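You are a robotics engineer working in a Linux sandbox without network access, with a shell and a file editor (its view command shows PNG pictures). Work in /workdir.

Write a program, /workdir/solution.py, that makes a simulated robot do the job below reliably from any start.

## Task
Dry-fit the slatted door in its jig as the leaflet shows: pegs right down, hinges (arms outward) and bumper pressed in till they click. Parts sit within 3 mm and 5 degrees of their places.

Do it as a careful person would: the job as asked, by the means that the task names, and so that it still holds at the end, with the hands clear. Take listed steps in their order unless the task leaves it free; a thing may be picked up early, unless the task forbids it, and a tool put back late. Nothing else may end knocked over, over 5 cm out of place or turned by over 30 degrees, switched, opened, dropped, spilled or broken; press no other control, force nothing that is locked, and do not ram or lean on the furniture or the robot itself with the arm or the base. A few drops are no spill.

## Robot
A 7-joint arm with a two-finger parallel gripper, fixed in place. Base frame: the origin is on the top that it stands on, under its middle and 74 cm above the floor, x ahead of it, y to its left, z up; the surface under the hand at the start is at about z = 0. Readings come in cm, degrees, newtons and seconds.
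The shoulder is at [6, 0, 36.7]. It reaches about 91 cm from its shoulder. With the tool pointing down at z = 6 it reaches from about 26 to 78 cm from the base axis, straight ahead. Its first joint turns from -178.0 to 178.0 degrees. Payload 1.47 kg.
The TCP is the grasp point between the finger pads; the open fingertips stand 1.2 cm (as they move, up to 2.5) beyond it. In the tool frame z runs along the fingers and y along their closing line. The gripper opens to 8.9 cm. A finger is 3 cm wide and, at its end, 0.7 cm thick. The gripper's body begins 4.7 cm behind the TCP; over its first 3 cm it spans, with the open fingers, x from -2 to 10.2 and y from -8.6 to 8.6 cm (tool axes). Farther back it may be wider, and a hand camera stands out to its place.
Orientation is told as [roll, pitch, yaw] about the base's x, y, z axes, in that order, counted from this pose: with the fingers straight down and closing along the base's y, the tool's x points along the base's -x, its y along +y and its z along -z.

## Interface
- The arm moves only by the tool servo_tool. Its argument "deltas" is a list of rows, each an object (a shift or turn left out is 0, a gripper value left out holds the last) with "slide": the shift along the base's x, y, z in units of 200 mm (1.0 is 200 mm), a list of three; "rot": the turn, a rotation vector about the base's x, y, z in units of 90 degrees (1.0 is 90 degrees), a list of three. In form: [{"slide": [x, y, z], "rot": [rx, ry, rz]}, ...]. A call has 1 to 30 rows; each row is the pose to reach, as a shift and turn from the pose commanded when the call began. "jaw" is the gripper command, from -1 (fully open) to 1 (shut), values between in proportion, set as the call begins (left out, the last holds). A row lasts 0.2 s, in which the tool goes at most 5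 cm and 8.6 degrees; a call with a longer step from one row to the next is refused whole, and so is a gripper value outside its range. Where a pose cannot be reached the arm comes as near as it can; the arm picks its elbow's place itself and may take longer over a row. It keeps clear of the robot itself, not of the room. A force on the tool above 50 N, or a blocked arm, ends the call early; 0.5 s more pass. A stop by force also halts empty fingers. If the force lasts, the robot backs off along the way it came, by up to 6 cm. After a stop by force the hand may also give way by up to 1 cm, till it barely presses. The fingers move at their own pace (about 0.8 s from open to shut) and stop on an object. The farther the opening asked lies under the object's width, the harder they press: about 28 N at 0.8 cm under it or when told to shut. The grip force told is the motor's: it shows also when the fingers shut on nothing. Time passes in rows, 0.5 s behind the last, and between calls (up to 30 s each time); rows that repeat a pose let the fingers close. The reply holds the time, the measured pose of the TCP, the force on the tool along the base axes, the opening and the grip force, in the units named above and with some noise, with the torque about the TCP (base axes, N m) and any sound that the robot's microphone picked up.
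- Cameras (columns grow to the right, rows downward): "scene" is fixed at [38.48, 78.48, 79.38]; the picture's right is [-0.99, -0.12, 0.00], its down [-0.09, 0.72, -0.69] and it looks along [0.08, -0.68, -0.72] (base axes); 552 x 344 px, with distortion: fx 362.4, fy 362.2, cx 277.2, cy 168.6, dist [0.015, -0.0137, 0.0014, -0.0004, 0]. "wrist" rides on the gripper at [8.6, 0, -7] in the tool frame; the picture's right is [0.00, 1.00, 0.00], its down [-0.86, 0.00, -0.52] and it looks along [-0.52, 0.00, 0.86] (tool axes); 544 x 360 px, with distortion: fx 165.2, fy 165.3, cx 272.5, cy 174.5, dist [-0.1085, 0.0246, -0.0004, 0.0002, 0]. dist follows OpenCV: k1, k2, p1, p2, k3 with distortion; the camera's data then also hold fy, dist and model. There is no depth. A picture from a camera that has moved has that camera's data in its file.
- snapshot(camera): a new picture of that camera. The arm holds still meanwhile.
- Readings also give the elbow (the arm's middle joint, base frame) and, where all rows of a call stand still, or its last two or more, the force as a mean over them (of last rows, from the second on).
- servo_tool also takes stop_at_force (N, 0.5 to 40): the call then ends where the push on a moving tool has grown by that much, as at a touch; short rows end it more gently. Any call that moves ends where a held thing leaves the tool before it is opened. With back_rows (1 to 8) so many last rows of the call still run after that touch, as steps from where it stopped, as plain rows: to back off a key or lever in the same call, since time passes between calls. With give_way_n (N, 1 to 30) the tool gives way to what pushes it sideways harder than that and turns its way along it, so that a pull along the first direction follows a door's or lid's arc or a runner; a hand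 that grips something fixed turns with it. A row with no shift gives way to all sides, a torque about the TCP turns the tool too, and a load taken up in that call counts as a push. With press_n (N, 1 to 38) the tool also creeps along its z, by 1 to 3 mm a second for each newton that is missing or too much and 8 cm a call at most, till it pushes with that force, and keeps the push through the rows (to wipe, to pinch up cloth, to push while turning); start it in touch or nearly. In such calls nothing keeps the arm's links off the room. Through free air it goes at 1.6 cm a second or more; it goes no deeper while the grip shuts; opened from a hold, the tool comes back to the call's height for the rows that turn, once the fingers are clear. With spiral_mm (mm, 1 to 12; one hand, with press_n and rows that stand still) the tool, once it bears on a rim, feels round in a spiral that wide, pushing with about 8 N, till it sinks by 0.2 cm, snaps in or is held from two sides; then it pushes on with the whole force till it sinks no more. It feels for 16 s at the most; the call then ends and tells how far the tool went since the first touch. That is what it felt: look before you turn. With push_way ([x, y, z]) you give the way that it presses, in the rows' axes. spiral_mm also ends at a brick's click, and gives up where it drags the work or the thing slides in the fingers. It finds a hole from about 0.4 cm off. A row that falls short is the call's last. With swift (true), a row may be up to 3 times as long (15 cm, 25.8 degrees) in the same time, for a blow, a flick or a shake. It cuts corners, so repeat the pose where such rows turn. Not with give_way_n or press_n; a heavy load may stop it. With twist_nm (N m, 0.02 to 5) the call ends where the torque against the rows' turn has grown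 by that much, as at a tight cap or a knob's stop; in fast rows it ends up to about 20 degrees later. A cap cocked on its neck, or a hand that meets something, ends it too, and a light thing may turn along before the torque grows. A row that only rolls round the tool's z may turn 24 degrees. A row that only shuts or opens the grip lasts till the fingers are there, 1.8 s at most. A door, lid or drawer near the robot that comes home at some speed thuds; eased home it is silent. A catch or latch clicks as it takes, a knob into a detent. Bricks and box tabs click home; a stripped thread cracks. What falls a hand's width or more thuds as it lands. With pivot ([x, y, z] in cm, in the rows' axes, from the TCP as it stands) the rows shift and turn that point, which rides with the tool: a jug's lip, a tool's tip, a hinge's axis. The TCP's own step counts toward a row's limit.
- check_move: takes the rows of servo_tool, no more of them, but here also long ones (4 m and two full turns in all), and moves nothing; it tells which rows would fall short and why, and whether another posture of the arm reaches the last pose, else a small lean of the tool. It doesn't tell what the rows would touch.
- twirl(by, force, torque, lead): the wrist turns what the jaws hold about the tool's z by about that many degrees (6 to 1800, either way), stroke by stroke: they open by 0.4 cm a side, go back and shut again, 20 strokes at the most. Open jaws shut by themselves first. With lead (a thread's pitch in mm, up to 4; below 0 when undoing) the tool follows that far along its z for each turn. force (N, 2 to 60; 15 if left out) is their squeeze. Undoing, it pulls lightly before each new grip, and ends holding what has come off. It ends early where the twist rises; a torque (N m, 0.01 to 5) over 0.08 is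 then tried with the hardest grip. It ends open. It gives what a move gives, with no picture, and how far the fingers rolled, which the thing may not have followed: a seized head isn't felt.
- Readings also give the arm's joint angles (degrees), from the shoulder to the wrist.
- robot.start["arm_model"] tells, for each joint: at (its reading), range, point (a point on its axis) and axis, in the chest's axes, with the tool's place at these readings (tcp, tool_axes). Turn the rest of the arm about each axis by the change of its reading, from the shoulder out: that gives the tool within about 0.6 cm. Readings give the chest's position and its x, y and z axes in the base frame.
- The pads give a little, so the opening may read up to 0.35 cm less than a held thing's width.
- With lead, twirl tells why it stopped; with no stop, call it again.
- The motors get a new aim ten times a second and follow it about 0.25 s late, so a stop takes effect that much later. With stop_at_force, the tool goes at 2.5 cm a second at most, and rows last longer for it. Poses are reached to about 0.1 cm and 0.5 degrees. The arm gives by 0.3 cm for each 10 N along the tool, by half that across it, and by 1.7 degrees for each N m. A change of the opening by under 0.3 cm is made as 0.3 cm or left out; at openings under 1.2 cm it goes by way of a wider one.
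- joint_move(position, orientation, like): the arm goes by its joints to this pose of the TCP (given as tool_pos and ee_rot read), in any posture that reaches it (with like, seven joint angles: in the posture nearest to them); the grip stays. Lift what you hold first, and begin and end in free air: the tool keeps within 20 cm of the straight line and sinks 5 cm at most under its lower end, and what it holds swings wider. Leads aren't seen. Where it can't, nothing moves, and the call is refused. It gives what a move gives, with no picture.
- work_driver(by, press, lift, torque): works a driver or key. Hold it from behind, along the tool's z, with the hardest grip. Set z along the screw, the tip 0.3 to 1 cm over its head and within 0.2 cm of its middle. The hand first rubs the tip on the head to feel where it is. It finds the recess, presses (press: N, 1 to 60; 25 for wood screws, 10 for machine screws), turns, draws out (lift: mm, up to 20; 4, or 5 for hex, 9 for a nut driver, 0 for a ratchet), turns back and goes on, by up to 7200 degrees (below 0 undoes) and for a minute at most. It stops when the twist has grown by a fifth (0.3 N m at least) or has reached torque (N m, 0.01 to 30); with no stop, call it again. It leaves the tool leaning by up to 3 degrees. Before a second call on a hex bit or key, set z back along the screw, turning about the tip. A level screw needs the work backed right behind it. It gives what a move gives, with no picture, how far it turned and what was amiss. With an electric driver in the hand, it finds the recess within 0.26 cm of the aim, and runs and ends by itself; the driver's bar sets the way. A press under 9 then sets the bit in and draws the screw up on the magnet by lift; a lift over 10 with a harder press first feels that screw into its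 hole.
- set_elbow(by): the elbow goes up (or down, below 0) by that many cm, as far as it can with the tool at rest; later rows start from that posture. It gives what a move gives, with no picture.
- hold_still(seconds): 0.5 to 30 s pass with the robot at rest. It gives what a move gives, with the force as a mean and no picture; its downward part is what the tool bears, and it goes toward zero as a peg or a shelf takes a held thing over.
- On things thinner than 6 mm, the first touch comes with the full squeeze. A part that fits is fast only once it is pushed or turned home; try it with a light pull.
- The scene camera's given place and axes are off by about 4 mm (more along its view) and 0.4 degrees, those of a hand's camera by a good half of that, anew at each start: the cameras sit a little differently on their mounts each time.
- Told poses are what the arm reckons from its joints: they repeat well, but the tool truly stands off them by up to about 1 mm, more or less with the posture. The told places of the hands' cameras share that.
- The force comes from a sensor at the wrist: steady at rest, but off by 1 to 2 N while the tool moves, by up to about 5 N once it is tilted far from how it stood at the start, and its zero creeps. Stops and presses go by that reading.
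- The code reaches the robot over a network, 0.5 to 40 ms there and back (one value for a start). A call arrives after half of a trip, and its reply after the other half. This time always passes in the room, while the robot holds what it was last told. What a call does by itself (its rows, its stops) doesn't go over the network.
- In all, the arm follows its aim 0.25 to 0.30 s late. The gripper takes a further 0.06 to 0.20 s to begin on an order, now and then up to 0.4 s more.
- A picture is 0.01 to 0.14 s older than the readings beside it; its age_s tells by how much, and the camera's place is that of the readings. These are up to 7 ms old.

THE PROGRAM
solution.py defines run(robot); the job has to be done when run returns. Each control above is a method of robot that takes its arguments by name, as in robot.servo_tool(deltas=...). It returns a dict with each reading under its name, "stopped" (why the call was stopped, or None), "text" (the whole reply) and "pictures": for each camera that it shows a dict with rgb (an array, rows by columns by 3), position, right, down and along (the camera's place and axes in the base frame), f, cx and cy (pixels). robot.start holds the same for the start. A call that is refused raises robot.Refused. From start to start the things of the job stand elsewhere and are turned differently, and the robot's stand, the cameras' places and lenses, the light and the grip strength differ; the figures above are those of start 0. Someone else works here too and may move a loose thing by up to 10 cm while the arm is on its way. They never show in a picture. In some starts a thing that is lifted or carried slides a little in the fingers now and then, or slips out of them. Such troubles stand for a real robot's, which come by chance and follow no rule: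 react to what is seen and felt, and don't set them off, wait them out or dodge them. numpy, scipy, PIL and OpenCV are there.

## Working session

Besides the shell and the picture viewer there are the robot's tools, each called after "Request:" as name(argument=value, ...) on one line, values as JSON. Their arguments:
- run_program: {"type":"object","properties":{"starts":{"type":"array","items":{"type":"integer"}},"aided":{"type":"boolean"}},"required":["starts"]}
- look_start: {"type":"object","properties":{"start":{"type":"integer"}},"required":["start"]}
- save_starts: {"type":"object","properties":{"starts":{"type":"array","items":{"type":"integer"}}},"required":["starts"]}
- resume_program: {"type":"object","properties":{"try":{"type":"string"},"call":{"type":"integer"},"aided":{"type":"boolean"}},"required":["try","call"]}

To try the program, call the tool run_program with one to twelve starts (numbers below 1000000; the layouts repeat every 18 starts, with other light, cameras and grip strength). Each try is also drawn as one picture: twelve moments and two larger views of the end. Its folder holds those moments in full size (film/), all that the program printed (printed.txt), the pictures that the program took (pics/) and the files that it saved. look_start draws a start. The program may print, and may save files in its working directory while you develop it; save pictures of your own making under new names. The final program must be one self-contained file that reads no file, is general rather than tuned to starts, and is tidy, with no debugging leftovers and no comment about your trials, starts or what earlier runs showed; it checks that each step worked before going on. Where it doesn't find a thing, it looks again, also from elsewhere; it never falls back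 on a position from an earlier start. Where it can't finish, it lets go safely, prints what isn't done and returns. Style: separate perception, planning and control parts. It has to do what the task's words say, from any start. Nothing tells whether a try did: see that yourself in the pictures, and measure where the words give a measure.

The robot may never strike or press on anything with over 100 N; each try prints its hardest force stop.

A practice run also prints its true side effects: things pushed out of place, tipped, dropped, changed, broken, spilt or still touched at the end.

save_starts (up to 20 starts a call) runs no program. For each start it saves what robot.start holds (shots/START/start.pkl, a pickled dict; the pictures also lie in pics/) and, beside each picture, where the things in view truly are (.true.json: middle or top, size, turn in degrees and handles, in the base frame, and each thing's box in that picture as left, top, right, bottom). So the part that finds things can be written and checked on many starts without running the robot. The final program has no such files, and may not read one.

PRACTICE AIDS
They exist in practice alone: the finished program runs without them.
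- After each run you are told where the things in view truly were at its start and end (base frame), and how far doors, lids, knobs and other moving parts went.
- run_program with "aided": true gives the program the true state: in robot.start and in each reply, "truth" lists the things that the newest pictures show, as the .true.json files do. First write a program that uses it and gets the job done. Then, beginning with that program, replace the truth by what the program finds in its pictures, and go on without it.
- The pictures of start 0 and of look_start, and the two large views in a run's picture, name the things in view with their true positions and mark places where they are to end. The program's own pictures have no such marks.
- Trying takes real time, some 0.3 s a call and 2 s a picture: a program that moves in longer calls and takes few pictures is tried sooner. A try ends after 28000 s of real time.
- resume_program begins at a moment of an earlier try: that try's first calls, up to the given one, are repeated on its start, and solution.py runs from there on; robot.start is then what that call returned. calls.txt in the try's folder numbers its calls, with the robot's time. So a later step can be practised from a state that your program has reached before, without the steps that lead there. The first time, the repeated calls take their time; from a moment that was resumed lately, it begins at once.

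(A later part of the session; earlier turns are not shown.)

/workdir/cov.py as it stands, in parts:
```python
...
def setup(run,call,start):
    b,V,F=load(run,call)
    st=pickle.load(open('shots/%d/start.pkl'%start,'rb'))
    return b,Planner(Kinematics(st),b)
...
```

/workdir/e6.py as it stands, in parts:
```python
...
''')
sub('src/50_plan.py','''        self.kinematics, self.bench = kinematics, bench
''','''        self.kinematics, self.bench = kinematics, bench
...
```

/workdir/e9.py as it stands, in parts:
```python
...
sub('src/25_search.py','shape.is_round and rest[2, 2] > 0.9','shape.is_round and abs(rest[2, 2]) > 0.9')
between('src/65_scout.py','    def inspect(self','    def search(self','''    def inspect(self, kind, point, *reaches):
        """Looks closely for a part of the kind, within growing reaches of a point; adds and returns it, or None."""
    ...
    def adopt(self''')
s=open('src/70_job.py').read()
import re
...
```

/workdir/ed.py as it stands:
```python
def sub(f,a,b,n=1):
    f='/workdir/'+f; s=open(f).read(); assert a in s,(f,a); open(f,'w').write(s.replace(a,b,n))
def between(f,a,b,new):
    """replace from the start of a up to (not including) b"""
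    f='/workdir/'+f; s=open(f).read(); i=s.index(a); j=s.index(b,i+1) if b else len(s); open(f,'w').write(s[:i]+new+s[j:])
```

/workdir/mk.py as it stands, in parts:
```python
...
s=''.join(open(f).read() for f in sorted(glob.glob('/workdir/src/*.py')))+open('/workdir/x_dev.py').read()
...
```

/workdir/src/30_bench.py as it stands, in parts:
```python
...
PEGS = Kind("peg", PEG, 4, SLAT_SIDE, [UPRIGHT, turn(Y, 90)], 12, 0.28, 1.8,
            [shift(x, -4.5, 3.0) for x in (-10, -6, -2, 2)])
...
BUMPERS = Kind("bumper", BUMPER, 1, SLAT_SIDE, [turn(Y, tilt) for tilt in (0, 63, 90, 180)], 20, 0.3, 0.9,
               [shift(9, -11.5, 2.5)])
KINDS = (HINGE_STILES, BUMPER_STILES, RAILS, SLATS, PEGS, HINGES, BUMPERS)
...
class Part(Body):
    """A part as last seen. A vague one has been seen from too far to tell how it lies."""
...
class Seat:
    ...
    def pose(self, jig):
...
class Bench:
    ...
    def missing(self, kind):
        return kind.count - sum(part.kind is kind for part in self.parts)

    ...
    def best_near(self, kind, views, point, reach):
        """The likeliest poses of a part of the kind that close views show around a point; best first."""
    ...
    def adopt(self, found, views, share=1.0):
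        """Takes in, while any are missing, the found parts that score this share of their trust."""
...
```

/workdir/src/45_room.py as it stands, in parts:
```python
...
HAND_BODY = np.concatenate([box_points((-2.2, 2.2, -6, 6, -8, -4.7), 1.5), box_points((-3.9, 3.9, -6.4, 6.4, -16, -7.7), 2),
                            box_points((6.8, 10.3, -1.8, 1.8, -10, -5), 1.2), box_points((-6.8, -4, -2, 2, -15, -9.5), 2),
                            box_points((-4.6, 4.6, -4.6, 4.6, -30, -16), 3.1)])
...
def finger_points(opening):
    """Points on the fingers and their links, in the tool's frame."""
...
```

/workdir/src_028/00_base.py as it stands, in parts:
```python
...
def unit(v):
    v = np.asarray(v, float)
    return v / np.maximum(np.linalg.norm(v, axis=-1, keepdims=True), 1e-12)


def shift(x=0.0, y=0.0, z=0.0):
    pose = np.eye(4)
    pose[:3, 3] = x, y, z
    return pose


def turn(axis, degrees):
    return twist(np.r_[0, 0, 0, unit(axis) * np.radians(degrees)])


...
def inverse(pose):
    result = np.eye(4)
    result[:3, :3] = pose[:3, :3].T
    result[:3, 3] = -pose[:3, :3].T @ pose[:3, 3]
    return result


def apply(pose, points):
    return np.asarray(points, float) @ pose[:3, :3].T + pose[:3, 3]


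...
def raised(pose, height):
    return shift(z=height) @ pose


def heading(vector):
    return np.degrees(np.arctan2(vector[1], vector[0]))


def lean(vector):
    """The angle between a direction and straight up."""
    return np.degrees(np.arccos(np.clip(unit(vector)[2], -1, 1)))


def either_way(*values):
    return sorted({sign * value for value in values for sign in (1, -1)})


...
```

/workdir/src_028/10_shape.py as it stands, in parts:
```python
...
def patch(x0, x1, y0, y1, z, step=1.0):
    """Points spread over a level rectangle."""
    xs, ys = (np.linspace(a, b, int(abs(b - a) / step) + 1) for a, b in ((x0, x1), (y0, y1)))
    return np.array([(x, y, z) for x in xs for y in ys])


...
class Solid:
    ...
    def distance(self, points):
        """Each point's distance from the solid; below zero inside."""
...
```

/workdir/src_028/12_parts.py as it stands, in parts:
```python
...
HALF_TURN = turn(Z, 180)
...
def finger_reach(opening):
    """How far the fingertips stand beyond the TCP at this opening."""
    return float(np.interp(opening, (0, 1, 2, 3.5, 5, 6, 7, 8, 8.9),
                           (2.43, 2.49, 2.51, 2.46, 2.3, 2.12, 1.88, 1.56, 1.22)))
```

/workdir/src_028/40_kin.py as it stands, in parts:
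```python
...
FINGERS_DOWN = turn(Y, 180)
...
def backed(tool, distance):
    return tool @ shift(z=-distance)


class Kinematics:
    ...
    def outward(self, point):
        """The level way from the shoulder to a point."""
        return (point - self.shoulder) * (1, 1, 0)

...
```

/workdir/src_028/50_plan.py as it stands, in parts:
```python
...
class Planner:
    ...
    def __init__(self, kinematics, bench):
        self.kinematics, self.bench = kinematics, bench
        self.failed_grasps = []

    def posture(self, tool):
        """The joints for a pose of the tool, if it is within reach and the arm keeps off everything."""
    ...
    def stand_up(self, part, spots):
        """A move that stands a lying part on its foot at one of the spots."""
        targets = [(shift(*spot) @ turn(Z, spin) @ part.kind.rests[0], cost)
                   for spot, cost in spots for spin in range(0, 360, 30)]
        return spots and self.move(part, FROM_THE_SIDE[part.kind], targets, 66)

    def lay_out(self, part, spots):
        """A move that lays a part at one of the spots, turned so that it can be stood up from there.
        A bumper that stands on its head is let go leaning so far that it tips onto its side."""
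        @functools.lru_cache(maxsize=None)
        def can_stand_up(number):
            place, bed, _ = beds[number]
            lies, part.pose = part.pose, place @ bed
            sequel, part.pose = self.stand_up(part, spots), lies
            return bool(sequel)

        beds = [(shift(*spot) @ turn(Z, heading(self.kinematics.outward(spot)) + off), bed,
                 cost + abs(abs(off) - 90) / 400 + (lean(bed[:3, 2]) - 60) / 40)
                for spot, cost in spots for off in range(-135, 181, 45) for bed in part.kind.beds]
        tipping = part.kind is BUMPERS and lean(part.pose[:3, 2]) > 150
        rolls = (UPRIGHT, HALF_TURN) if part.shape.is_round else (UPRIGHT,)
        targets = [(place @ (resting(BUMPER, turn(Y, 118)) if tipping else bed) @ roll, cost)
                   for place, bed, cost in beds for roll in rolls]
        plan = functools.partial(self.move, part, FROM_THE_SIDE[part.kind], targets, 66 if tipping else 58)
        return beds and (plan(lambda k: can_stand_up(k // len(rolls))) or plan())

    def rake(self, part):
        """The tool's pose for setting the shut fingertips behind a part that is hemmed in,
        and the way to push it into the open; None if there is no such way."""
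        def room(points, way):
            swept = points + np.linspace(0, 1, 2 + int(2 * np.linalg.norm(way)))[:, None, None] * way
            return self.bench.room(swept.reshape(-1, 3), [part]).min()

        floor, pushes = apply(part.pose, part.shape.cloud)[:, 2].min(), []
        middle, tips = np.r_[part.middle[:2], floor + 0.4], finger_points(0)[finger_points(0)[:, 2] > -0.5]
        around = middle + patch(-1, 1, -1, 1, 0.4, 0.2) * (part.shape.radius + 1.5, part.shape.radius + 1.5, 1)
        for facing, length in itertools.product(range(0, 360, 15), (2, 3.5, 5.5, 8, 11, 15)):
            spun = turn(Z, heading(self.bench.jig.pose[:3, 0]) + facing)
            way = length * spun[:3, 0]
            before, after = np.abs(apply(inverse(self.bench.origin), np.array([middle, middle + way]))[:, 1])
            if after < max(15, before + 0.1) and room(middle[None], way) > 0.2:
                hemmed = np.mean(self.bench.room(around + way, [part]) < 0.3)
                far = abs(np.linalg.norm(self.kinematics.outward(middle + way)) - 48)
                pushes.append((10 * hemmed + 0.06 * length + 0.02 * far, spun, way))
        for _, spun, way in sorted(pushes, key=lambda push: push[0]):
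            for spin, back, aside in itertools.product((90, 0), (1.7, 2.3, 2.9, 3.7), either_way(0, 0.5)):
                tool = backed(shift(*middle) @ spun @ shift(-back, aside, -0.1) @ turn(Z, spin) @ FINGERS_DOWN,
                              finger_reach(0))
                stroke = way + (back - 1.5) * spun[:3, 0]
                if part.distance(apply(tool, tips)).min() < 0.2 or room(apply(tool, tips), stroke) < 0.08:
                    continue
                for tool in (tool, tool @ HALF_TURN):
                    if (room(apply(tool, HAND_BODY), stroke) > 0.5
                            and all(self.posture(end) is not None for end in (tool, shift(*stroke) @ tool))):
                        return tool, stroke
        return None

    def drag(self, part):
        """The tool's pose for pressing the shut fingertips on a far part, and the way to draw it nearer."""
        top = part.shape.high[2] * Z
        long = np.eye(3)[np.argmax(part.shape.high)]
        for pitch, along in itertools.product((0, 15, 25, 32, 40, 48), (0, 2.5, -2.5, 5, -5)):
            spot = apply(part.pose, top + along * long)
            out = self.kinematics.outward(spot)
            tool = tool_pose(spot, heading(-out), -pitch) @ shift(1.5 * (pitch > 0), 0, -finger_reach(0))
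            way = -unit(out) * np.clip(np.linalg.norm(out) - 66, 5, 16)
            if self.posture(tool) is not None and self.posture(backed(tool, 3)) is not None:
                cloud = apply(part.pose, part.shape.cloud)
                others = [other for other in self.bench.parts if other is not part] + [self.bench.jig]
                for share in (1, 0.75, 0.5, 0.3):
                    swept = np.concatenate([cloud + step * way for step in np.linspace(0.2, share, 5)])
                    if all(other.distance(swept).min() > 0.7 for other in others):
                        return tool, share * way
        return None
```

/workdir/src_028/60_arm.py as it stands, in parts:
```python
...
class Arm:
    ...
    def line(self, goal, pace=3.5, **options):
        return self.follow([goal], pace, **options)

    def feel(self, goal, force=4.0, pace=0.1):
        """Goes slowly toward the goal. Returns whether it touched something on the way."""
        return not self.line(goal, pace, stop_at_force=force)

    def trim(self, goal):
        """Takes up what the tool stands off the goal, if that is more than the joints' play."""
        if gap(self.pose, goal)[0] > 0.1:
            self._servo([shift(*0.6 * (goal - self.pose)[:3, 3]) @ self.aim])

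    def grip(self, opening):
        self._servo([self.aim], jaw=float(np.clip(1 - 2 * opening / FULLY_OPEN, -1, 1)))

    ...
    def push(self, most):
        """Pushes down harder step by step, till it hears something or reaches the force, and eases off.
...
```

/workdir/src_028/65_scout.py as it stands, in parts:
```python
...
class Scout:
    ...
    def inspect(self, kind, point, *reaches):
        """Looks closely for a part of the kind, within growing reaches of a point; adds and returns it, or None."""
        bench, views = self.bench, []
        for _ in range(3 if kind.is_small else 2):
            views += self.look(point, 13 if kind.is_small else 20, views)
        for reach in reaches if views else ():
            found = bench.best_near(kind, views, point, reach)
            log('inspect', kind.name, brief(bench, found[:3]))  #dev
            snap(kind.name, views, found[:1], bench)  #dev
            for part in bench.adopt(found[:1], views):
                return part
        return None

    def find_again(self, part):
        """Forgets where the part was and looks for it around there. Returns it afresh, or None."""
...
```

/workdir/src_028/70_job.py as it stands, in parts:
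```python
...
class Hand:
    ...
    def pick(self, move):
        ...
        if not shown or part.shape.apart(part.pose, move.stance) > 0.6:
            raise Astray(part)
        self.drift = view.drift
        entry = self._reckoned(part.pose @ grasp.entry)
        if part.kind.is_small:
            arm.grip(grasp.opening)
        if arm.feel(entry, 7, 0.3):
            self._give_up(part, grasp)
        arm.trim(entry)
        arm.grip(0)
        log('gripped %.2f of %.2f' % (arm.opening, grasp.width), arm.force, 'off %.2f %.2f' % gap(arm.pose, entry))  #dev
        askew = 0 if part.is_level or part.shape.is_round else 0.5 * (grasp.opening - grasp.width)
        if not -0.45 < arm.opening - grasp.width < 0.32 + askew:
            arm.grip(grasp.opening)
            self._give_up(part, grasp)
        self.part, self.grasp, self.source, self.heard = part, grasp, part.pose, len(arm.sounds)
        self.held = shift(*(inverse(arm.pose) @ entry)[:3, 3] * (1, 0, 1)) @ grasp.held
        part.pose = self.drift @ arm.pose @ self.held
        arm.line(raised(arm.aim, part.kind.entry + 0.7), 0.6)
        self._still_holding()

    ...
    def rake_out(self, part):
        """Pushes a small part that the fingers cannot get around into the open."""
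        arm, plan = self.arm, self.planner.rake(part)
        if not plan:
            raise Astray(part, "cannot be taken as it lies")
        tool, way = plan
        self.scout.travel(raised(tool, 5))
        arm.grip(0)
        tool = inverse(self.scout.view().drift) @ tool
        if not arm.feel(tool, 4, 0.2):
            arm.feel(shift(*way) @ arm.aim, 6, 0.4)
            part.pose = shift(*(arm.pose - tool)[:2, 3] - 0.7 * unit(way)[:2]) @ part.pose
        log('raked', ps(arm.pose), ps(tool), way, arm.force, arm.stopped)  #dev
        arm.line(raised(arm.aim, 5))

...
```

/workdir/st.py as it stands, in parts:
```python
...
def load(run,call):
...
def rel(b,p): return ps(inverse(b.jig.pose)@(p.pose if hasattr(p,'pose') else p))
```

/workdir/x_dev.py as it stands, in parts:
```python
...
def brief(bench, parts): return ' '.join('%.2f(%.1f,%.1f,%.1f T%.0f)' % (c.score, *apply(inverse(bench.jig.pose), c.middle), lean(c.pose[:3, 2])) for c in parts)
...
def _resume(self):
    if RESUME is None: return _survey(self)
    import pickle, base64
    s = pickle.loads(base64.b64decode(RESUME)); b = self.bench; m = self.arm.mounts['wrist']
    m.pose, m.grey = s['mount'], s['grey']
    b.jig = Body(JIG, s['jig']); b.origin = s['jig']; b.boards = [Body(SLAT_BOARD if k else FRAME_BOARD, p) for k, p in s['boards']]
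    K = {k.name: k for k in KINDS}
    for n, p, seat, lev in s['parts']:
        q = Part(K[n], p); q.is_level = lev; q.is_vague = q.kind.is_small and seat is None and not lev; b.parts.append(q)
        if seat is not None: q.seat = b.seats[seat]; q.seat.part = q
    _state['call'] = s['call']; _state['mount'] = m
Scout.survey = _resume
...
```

```bash
cd /workdir; python3 - <<'E'
from ed import *
between('src/50_plan.py','        @functools.lru_cache(maxsize=None)\n        def can_stand_up','        tipping =','''        @functools.lru_cache(maxsize=None)
        def can_stand_up(number):
            place, bed, _ = beds[number]
            for wobble in either_way(6):
                lies, part.pose = part.pose, place @ turn(Z, wobble) @ bed
                sequel, part.pose = self.stand_up(part, spots), lies
                if not sequel:
                    return False
            return True

        beds = [(shift(*spot) @ turn(Z, heading(self.kinematics.outward(spot)) + off), bed,
                 cost + abs(abs(off) - 90) / 400 + lean(bed[:3, 2]) / 40)
                for spot, cost in spots for bed in part.kind.beds
                for off in range(-180, 180, 15 if part.kind is BUMPERS else 45)]
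''')
between('src/50_plan.py','    def rake(self, part):','    def drag(','''    def rake(self, part):
        """The tool's pose for setting the shut fingertips behind a part that is hemmed in,
        and the way to push it into the open; None if there is no such way."""
        def room(points, way):
            swept = points + np.linspace(0, 1, 2 + int(2 * np.linalg.norm(way)))[:, None, None] * way
            return self.bench.room(swept.reshape(-1, 3), [part]).min()

        floor, pushes = apply(part.pose, part.shape.cloud)[:, 2].min(), []
        middle, tips = np.r_[part.middle[:2], floor + 0.4], finger_points(0)[finger_points(0)[:, 2] > -0.5]
        around = middle + patch(-1, 1, -1, 1, 0.4, 0.2) * (part.shape.radius + 1.5, part.shape.radius + 1.5, 1)
        for facing, length in itertools.product(range(0, 360, 15), (2, 3.5, 5.5, 8, 11, 15)):
            spun = turn(Z, heading(self.bench.jig.pose[:3, 0]) + facing)
            way = length * spun[:3, 0]
            before, after = np.abs(apply(inverse(self.bench.origin), np.array([middle, middle + way]))[:, 1])
            if after < max(15, before + 0.1) and room(middle[None], way) > 0.2:
                hemmed = np.mean(self.bench.room(around + way, [part]) < 0.3)
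                far = abs(np.linalg.norm(self.kinematics.outward(middle + way)) - 48)
                repeats = sum(np.linalg.norm(middle - spot) < 1.5 and unit(way) @ unit(other) > 0.9
                              for spot, other in self.rakes)
                pushes.append((10 * hemmed + 0.06 * length + 0.02 * far + 3 * repeats, spun, way))
        for _, spun, way in sorted(pushes, key=lambda push: push[0]):
            for up, spin, back, aside in itertools.product((-0.1, 0.1, 0.25), (90, 0), (1.7, 2.3, 2.9, 3.7),
                                                           (0, -0.35, 0.35, -0.7, 0.7)):
                tool = backed(shift(*middle) @ spun @ shift(-back, aside, up) @ turn(Z, spin) @ FINGERS_DOWN,
                              finger_reach(0))
                stroke = way + (back - 1.5) * spun[:3, 0]
                if part.distance(apply(tool, tips)).min() < 0.2 or room(apply(tool, tips), stroke) < 0.05:
                    continue
                for tool in (tool, tool @ HALF_TURN):
                    if (room(apply(tool, HAND_BODY), stroke) > 0.5
                            and all(self.posture(end) is not None for end in (tool, shift(*stroke) @ tool))):
                        self.rakes.append((middle, way))
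                        return tool, stroke
        return None

''')
sub('src/50_plan.py','self.failed_grasps = []','self.failed_grasps, self.rakes = [], []')
sub('src/70_job.py','''        if not arm.feel(tool, 4, 0.2):
            arm.feel(shift(*way) @ arm.aim, 6, 0.4)
            part.pose = shift(*(arm.pose - tool)[:2, 3] - 0.7 * unit(way)[:2]) @ part.pose
''','''        arm.line(raised(tool, 3))
        if arm.feel(tool, 4, 0.2):
            arm.line(raised(arm.aim, 0.15))
        if arm.pose[2, 3] < tool[2, 3] + 0.5:
            arm.feel(shift(*way) @ arm.aim, 8, 0.4)
            part.pose = shift(*(arm.pose - tool)[:2, 3] - 0.7 * unit(way)[:2]) @ part.pose
''')
sub('src/70_job.py','''        arm.trim(entry)
        arm.grip(0)
''','''        arm.trim(entry)
        if part.kind is PEGS and lean(part.pose[:3, 2]) > 45:
            arm.feel(raised(arm.aim, -0.35), 3, 0.1)
        arm.grip(0)
''')
sub('src/65_scout.py','''            for part in bench.adopt(found[:1], views):
                return part
''','''            for part in bench.adopt(found[:1], views):
                if kind.is_small and lean(part.pose[:3, 2]) > 25:
                    bench.adopt_neighbours(part, views)
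                return part
''')
open('/workdir/src/30_bench.py','r+').write(open('/workdir/src/30_bench.py').read().rstrip('\n')+'''

    def adopt_neighbours(self, part, views):
        """Takes in the missing small parts that close views of a part show beside it."""
        for kind in KINDS:
            if kind.is_small and self.missing(kind):
                self.adopt(self.best_near(kind, views, part.middle, 5.9)[:1], views, 1.15)


''')
E
tail -22 src/30_bench.py
cat > t72.py <<'E'
from cov import *
for run,call,st in (('028_start28',232,10),('028_start69',212,15)):
    b,pl=setup(run,call,st); p=load(run,call)[2][0]; b.parts.append(p)
    for k in range(3):
        t=time.time(); r=pl.rake(p); print(run, r and (rel(b,r[0]), (inverse(b.jig.pose)[:3,:3]@r[1]).round(1)), '%.1f'%(time.time()-t))
b,V,F=load('028_start77',355); p=F[0]; b.adopt([p],V); t=time.time(); n=len(b.parts); b.adopt_neighbours(p,V); print(brief(b,b.parts[n:]), time.time()-t)
E
python3 t72.py
```

```text
                self.polish(part, views)
        return sorted(held + found, key=lambda part: -part.score)

    def adopt(self, found, views, share=1.0):
        """Takes in, while any are missing, the found parts that score this share of their trust."""
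        new = []
        for part in found:
            alone = all(other.distance(apply(part.pose, part.shape.cloud)).min() > -0.25
                        and np.linalg.norm(other.middle - part.middle) > 0.8 for other in self.parts if not other.seat)
            if self.missing(part.kind) and part.score > share * part.kind.trust and alone:
                self.level(part, views)
                self.parts.append(part)
                new.append(part)
        return new

    def adopt_neighbours(self, part, views):
        """Takes in the missing small parts that close views of a part show beside it."""
        for kind in KINDS:
            if kind.is_small and self.missing(kind):
                self.adopt(self.best_near(kind, views, part.middle, 5.9)[:1], views, 1.15)


028_start28 ('[37.28 10.51 3.85 | 179.88 -0.07 -90.00]', array([ -0. , -13.2,   0. ])) 0.6
028_start28 ('[37.28 3.11 3.86 | 179.88 -0.07 -90.00]', array([ 0. ,  7.7, -0. ])) 1.6
028_start28 ('[37.28 10.51 3.85 | 179.88 -0.07 -90.00]', array([ -0. , -13.2,   0. ])) 2.6
028_start69 ('[28.32 -1.86 4.25 | 179.87 -0.07 -180.00]', array([17.2,  0. , -0. ])) 2.3
028_start69 ('[28.32 -1.86 4.25 | 179.87 -0.07 -180.00]', array([17.2,  0. , -0. ])) 5.2
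028_start69 ('[34.92 -1.86 4.25 | -179.87 0.07 0.00]', array([-16.4,  -0. ,   0. ])) 4.2
0.59(16.6,-19.2,0.5 T90) 0.54(19.3,-18.8,2.0 T78) 9.806746482849121
```

```bash
cd /workdir; cat mk.py; python3 mk.py 028_start28 218 'SKIP=range(8,16)' 'MAXSET=6'; tail -c 300 solution.py; grep -n "^218 \|^219 " runs/028_start28/calls.txt
```

```text
"""mk.py [run call] [python statements appended]"""
import sys,glob,pickle,base64
s=''.join(open(f).read() for f in sorted(glob.glob('/workdir/src/*.py')))+open('/workdir/x_dev.py').read()
a=sys.argv[1:]
if len(a)>1 and a[1].isdigit():
    st=pickle.load(open(glob.glob('/workdir/runs/%s*'%a[0])[0]+'/s%04d.pkl'%int(a[1]),'rb')); st['call']=int(a[1])
    s+='RESUME = %r\n'%base64.b64encode(pickle.dumps(st)).decode(); a=a[2:]
s+='\n'.join(a)+'\n'
compile(s,'s','exec'); open('/workdir/solution.py','w').write(s)
AAAAAAAAAAAAAAAAAADwP5R0lGJLA4h0lGWMBWZvY3VzlF2UaAJoCmgNSwCFlGgPh5RSlChLAUsESwSGlGgXiUOAYrmhloj5tL/Q2L4gLLPnPzxHrglQV+W/g3z/skUuMkAO2wpYIyK2PwSi0PrOKeW/7Qx0AqfX5794EoBx/N48QAvoI6etxe+/rsW9j39jvr9+C5PvbiqEv/Q0VeYtjvk/AAAAAAAAAAAAAAAAAAAAAAAAAAAAAAAAAAAAAAAA8D+UdJRihpRhdS4='
SKIP=range(8,16)
MAXSET=6
218:218 449.8 s snapshot
219:219 458.1 s servo_tool
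```

```bash
cd /workdir; python3 - <<'E'
from ed import *
sub('x_dev.py',"    _state['call'] = s['call']","""    for n, p in s['focus']:
        if b.missing(K[n]) and K[n].is_small: q = Part(K[n], p); q.is_vague = True; b.parts.append(q)
    _state['call'] = s['call']""")
E
python3 mk.py 028_start28 218 'SKIP=range(8,16)' 'MAXSET=6'
```

```text
(no output)
```

Request:
resume_program(try="028_start28", call=218)

```text
start 28: the program ran to its end; ended at 930 s after 194 calls; force stops 0; side effects: none; picture: runs/029_start28/film.png
truly, at the start (base frame, cm): door jig middle [48.8, 7.8, 1.4], turned 135.0 degrees; hinge stile middle [68.9, -11.6, 2.1], turned 135.0 degrees; bumper stile middle [63.2, -6.0, 2.1], turned 135.0 degrees; half-lap rail middle [73.0, -18.5, 2.1], turned -135.0 degrees; half-lap rail middle [82.1, -22.4, 2.1], turned -143.0 degrees; walnut slat middle [29.6, 16.8, 1.8], turned -135.0 degrees; walnut slat middle [26.0, 20.4, 1.8], turned -135.0 degrees; walnut slat middle [22.5, 23.9, 1.8], turned -135.0 degrees; walnut slat middle [19.0, 27.4, 1.8], turned -135.0 degrees; walnut slat middle [15.4, 31.0, 1.8], turned -135.0 degrees; corner peg middle [37.8, 25.1, 3.0], turned 135.0 degrees; corner peg middle [35.0, 27.9, 3.0], turned 135.0 degrees; corner peg middle [32.2, 30.8, 3.0], turned 135.0 degrees; corner peg middle [29.4, 33.6, 3.0], turned 135.0 degrees; press-in hinge middle [46.5, 34.9, 2.0], turned 68.0 degrees; press-in hinge middle [34.5, 38.3, 4.5], turned 135.0 degrees
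truly, at the end (base frame, cm): door jig middle [48.8, 7.8, 1.4], turned 135.0 degrees; hinge stile middle [55.6, 1.0, 3.0], turned 135.0 degrees; bumper stile middle [42.1, 14.5, 3.0], turned 135.0 degrees; half-lap rail middle [39.1, -2.0, 3.0], turned 135.0 degrees; half-lap rail middle [58.6, 17.5, 3.0], turned 135.0 degrees; walnut slat middle [29.6, 16.8, 1.8], turned -135.0 degrees; walnut slat middle [26.0, 20.3, 1.8], turned -135.0 degrees; walnut slat middle [22.5, 23.9, 1.8], turned -135.0 degrees; walnut slat middle [19.2, 27.3, 1.8], turned -135.0 degrees; walnut slat middle [15.2, 31.1, 1.8], turned -135.0 degrees; corner peg middle [45.8, -8.7, 3.9], turned 131.0 degrees; corner peg middle [32.4, 4.7, 3.9], turned 150.0 degrees; corner peg middle [65.3, 10.8, 3.9], turned 136.0 degrees; corner peg middle [51.8, 24.2, 3.9], turned -15.0 degrees; press-in hinge middle [46.5, 34.9, 2.0], turned 69.0 degrees; press-in hinge middle [34.5, 38.3, 4.5], turned 135.0 degrees
Done: the door is dry-fitted.
calls 412 real 564 cpu 62 setbacks 4
```

```bash
cd /workdir; grep -v "^[0-9]*    \| stock " runs/029_start28/log.txt | cut -c1-190
```

```text
225 inspect peg 0.49(36.6,6.8,1.6 T101) 0.47(36.6,6.8,1.6 T79) 0.45(36.6,6.9,1.7 T79)
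233 raked [24.47 36.09 3.87 | 179.8 0.0 44.7] [15.10 26.76 3.95 | -180.0 -0.0 44.9] [9.34587254 9.32173088 0.        ] [-0.2 -0.3 -0.5] None
242 inspect peg 0.65(35.6,-5.3,1.5 T91) 0.36(35.3,-6.1,1.6 T91) 0.25(35.3,-5.1,1.4 T95)
242 TURN peg 4.52 [36.38 -3.06 4.06 | 179.9 -45.0 -109.7] [-28.11 -1.58 5.48 | 180.0 45.1 15.0]
246 travel trouble True None [  76.   19.    2.  151. -118.   40.  167.] [ 98.  42.   0. 152.  62. -50.  17.]
250 travel trouble True None [  75.   19.    3.  151. -118.   40.  167.] [ 98.  42.   0. 152.  62. -50.  17.]
253 travel trouble True None [  32.   26.   44.  153. -120.   55.  158.] [ 98.  42.   0. 152.  62. -50.  17.]
253 SETBACK the arm did not get there
253 TURN peg 4.52 [36.38 -3.06 4.06 | 179.9 -45.0 -109.7] [-28.11 -1.58 5.48 | 180.0 45.1 15.0]
254 travel trouble True None [  31.   26.   44.  153. -119.   55.  158.] [ 98.  42.   0. 152.  62. -50.  17.]
258 travel trouble True None [  73.   19.    5.  151. -118.   41.  167.] [ 98.  42.   0. 152.  62. -50.  17.]
261 travel trouble True None [  29.   27.   46.  153. -120.   56.  158.] [ 98.  42.   0. 152.  62. -50.  17.]
261 SETBACK the arm did not get there
261 TURN peg 4.52 [36.38 -3.06 4.06 | 179.9 -45.0 -109.7] [-28.11 -1.58 5.48 | 180.0 45.1 15.0]
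262 travel trouble True None [  29.   27.   46.  153. -120.   56.  157.] [ 98.  42.   0. 152.  62. -50.  17.]
266 travel trouble True None [  73.   19.    5.  151. -118.   41.  166.] [ 98.  42.   0. 152.  62. -50.  17.]
269 travel trouble True None [  32.   26.   44.  153. -120.   55.  158.] [ 98.  42.   0. 152.  62. -50.  17.]
269 SETBACK the arm did not get there
269 TURN peg 4.52 [36.38 -3.06 4.06 | 179.9 -45.0 -109.7] [-28.11 -1.58 5.48 | 180.0 45.1 15.0]
270 travel trouble True None [  31.   26.   44.  153. -120.   55.  158.] [ 98.  42.   0. 152.  62. -50.  17.]
274 travel trouble True None [  73.   19.    5.  151. -118.   41.  166.] [ 98.  42.   0. 152.  62. -50.  17.]
277 travel trouble True None [  32.   26.   44.  153. -119.   55.  158.] [ 98.  42.   0. 152.  62. -50.  17.]
277 SETBACK the arm did not get there
285 review [0.69] [-0.02 -0.00 0.00 | -0.0 -0.0 -0.1] 0.05
305 jig [48.83 7.80 -0.04 | 0.1 -0.1 134.9] mount [0.01 -0.04 -0.19 | -0.2 0.3 0.2] ['[29.99 0.03 -0.07 | 0.0 0.0 0.1]', '[-32.06 -0.54 0.00 | -0.0 -0.0 0.0]']
313 elbow [  51.   33.   13.  119.  -14.   29. -151.] [  64.   32.    0.  120.   -0.   28. -161.] 58.61 58.81252845350354
314 inspect peg 0.59(35.6,-5.3,1.6 T87) 0.29(35.7,-4.8,3.1 T3) 0.27(35.2,-5.1,1.7 T94)
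320 raked [26.62 36.67 4.48 | 179.5 0.0 165.1] [27.36 39.13 4.29 | 180.0 -0.0 164.9] [-0.7281904  -2.70365285  0.        ] [-0.7  3.1  1.8] None
329 inspect peg 0.43(34.5,-4.8,1.6 T92) 0.42(34.5,-4.7,1.8 T85) 0.21(34.4,-6.1,1.9 T92)
329 TURN peg 5.88 [35.78 -4.75 4.06 | -178.4 -0.1 179.4] [-24.02 -1.54 4.12 | 180.0 -0.1 -142.5]
332 last look peg 0.46 moved 0.08 0.3
336 gripped 3.61 of 3.60 [ 0.14 -0.92  1.27] off 0.07 0.30
340 in hand 0.83 [-0.00 -0.00 0.00 | -0.0 0.0 0.1] drift 0.02 0.02 jig 0.52
342   lowered True [-0.03 0.01 0.02 | 0.1 -0.0 -0.1] [-0.3 -0.5  0.1] [0.11, 0.01, 0.01]
352 inspect peg 0.54(-25.2,-2.4,1.7 T87) 0.20(-25.1,-1.9,1.5 T97) 0.14(-25.5,-2.4,1.6 T90)
352 TURN peg 4.39 [-24.19 -3.59 4.34 | 179.8 30.0 -52.1] [-24.36 0.25 4.54 | 179.8 -60.1 -104.7]
355 last look peg 0.52 moved 0.26 1.2
359 gripped 0.92 of 0.94 [ 0.41 -0.51 -0.73] off 0.16 0.25
364 in hand 0.55 [-0.01 -0.00 -0.00 | 0.0 -0.1 0.0] drift 0.06 0.03 jig 0.70
366   lowered True [-0.27 -0.02 0.08 | -0.2 0.1 0.2] [ 0.  -1.7 -0.8] [0.19, -0.14, 0.26]
379 inspect peg 0.65(-25.1,-2.3,2.9 T1) 0.16(-25.4,-3.1,1.5 T86) 0.15(-23.9,-2.7,1.7 T93)
379 MOVE peg 1.19 [-25.09 -2.35 5.89 | -180.0 -0.0 180.0]
382 last look peg 0.56 moved 0.03 0.0
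386 gripped 0.95 of 0.94 [-0.13 -0.65 -0.48] off 0.04 0.15
389 in hand 0.16 [-0.01 -0.00 -0.00 | -0.0 0.0 -0.0] drift 0.05 0.02 jig 0.67
391   lowered True [-0.01 0.08 1.77 | 0.0 -0.1 -0.0] [-0.1 -0.8  0. ] [0.11, 0.01, 0.0]
392   spiral -0.03 [-0.69 -0.84  5.27] stopped in row 5: it sank and bears again, or is h
398   top at 0.15 True
404 DONE 7 peg 917.2
411 review [0.69] [0.01 -0.01 -0.00 | -0.0 -0.0 -0.0] 0.02
411 door 1.81 1.73 1.67 2.04 2.48 1.58 1.21 2.07
```

```bash
cd /workdir; cat src/40_kin.py; grep -h "travel trouble" runs/02[4-8]*/log.txt | cut -c1-200 | head -30
```

```text
# ======================================================================================
# Planning: what the arm can reach, and with how much room
# ======================================================================================

FINGERS_DOWN = turn(Y, 180)


def tool_pose(place, facing, pitch=0.0):
    """The tool at a place, its camera looking toward a heading, its fingers swung that way by pitch."""
    return shift(*place) @ turn(Z, facing) @ turn(Y, -pitch) @ FINGERS_DOWN


def backed(tool, distance):
    return tool @ shift(z=-distance)


class Kinematics:
    """The arm's joints, from the model that the robot gives at the start."""

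    def __init__(self, start):
        model = start["arm_model"]
        chest = frame(start["chest axes"][0], start["chest axes"][2], start["chest position"])
        self.zero, self.limits = np.array(model["at"]), np.array(model["range"])
        self.points = apply(chest, model["point"])
        self.axes = unit(np.array(model["axis"]) @ chest[:3, :3].T)
        self.tool = chest @ frame(model["tool_axes"][0], model["tool_axes"][2], model["tcp"])
        self.shoulder = self.points[1]

    def outward(self, point):
        """The level way from the shoulder to a point."""
        return (point - self.shoulder) * (1, 1, 0)

    def chain(self, joints):
        """The tool's pose, and each joint's place and axis."""
        rotation, offset = np.eye(3), np.zeros(3)
        points, axes = np.zeros((7, 3)), np.zeros((7, 3))
        for k, angle in enumerate(np.radians(joints - self.zero)):
            points[k], axes[k] = rotation @ self.points[k] + offset, rotation @ self.axes[k]
            rotation = rotation @ cv2.Rodrigues(self.axes[k] * angle)[0]
            offset = points[k] - rotation @ self.points[k]
        pose = shift(*offset)
        pose[:3, :3] = rotation
        return pose @ self.tool, points, axes

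    def solve(self, pose, seed):
        """The joints near the seed that reach the pose with the elbow's swing held, or None."""
        joints = np.array(seed, float)
        for _ in range(60):
            tool, points, axes = self.chain(joints)
            error = np.r_[pose[:3, 3] - tool[:3, 3], 20 * cv2.Rodrigues(pose[:3, :3] @ tool[:3, :3].T)[0].ravel()]
            if np.abs(error).max() < 0.02:
                return joints
            rates = np.r_[np.cross(axes, tool[:3, 3] - points).T, 20 * axes.T]
            rates[:, 2] = 0
            step = np.degrees(rates.T @ np.linalg.solve(rates @ rates.T + 0.3 * np.eye(6), error))
            joints += step / max(1, np.abs(step).max() / 20)
            joints[3] = max(joints[3], 24)
        return None

    def slack(self, joints):
        """By how many degrees the joints stay inside their ranges."""
        margins = np.minimum(joints - self.limits[:, 0], self.limits[:, 1] - joints)
        return min((margins - (0, 0, 0, 0, 10, 0, 10)).min() - 2, joints[3] - 32)

    def _to_wrist(self, pose):
        return pose[:3, 3] - 24.7 * pose[:3, 2] - self.shoulder

    def spans(self, pose):
        """Whether the arm is long enough for the pose."""
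        return np.linalg.norm(self._to_wrist(pose)) < 72.6

    def posture(self, pose):
        """The joints that reach the pose with the elbow up and the wrist twisted least, or None."""
        if not self.spans(pose):
            return None
        bearing = heading(self._to_wrist(pose))
        spin = wrap(bearing - heading(pose[:3, 1]) - 90)
        for wrist in (0, 70, -70):
            joints = self.solve(pose, (bearing, 25, 0, 115, wrist, 40, spin - wrist))
            if joints is not None:
                joints[4:] = wrap(joints[4:])
                if self.slack(joints) > 0 and abs(joints[4]) < 135:
                    return joints
        return None

    def route(self, joints, start, goal, goal_joints):
        """Tool poses along the straight line from start to goal, turning as the joints best allow."""
        count = int(max(np.abs(goal_joints - joints).max() / 5, gap(start, goal)[0] / 2.5, 1))
        shares = np.arange(1, count + 1) / count
        rough = [self.chain(joints + share * (goal_joints - joints))[0] for share in np.r_[0, shares]]
        swept = sum(np.degrees(difference(b, a)[5]) for a, b in zip(rough, rough[1:]))
        whole = goal[:3, :3] @ start[:3, :3].T
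        spin = np.degrees(np.arctan2(whole[1, 0] - whole[0, 1], whole[0, 0] + whole[1, 1]))
        spin += 360 * np.round((swept - spin) / 360)
        rest = difference(turn(Z, -spin) @ goal, start)[3:]
        nearest = min(26, *(np.linalg.norm(self.outward(end[:3, 3])) for end in (start, goal)))
        poses = []
        for share in shares:
            pose = turn(Z, share * spin) @ twist(np.r_[0, 0, 0, share * rest]) @ start
            pose[:3, 3] = start[:3, 3] + share * (goal[:3, 3] - start[:3, 3])
            out = self.outward(pose[:3, 3])
            pose[:3, 3] += unit(out) * max(0, nearest - np.linalg.norm(out))
            poses.append(pose)
        return poses


625 travel trouble True None [   2.   36.  -21.  110. -160.  -38.  149.] [-13.  14.   0. 144.  -0.  22. -13.]
334 travel trouble True None [-61.  22.  43. 158.  -2.  -9. -34.] [  -4.   15.    0.  147.   94.    9. -109.]
497 travel trouble False None [ -9. -42. -48. 181. -49.  42. 172.] [ 72.   4.   0. 176.  95.   0. 156.]
501 travel trouble False None [ 79. -50. -60. 180. -60.  50. 175.] [ 72.   4.   0. 176.  95.   0. 156.]
504 travel trouble False None [ 32. -50. -34. 181. -34.  49. 176.] [ 72.   4.   0. 176.  95.   0. 156.]
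525 travel trouble False None [ -0. -27. -46. 181. -48.  26. 153.] [  2.   2.   0. 178.  87.   0.  65.]
529 travel trouble True None [ 31.   6. -82. 181. -74.  -6. 173.] [  2.   2.   0. 178.  87.   0.  65.]
532 travel trouble True None [ 30.   4. -81. 181. -72.  -4. 172.] [  2.   2.   0. 178.  87.   0.  65.]
804 travel trouble True None [  3.   3. -46. 181. -40.  -3. 176.] [ -6.   4.   0. 176.  73.   0. 101.]
808 travel trouble True None [ -1.   2. -42. 181. -37.  -3. 174.] [ -6.   4.   0. 176.  73.   0. 101.]
811 travel trouble True None [  4.   2. -47. 181. -37.  -3. 174.] [ -6.   4.   0. 176.  73.   0. 101.]
418 travel trouble False None [175. -88. -91. 114. -90.  88. 134.] [ 65.  33.   0. 118.   0.  28. 109.]
451 travel trouble False None [ 32. -20. -24. 181. -25.  20. 176.] [ 50.   3.   0. 177.  97.   0. 163.]
```

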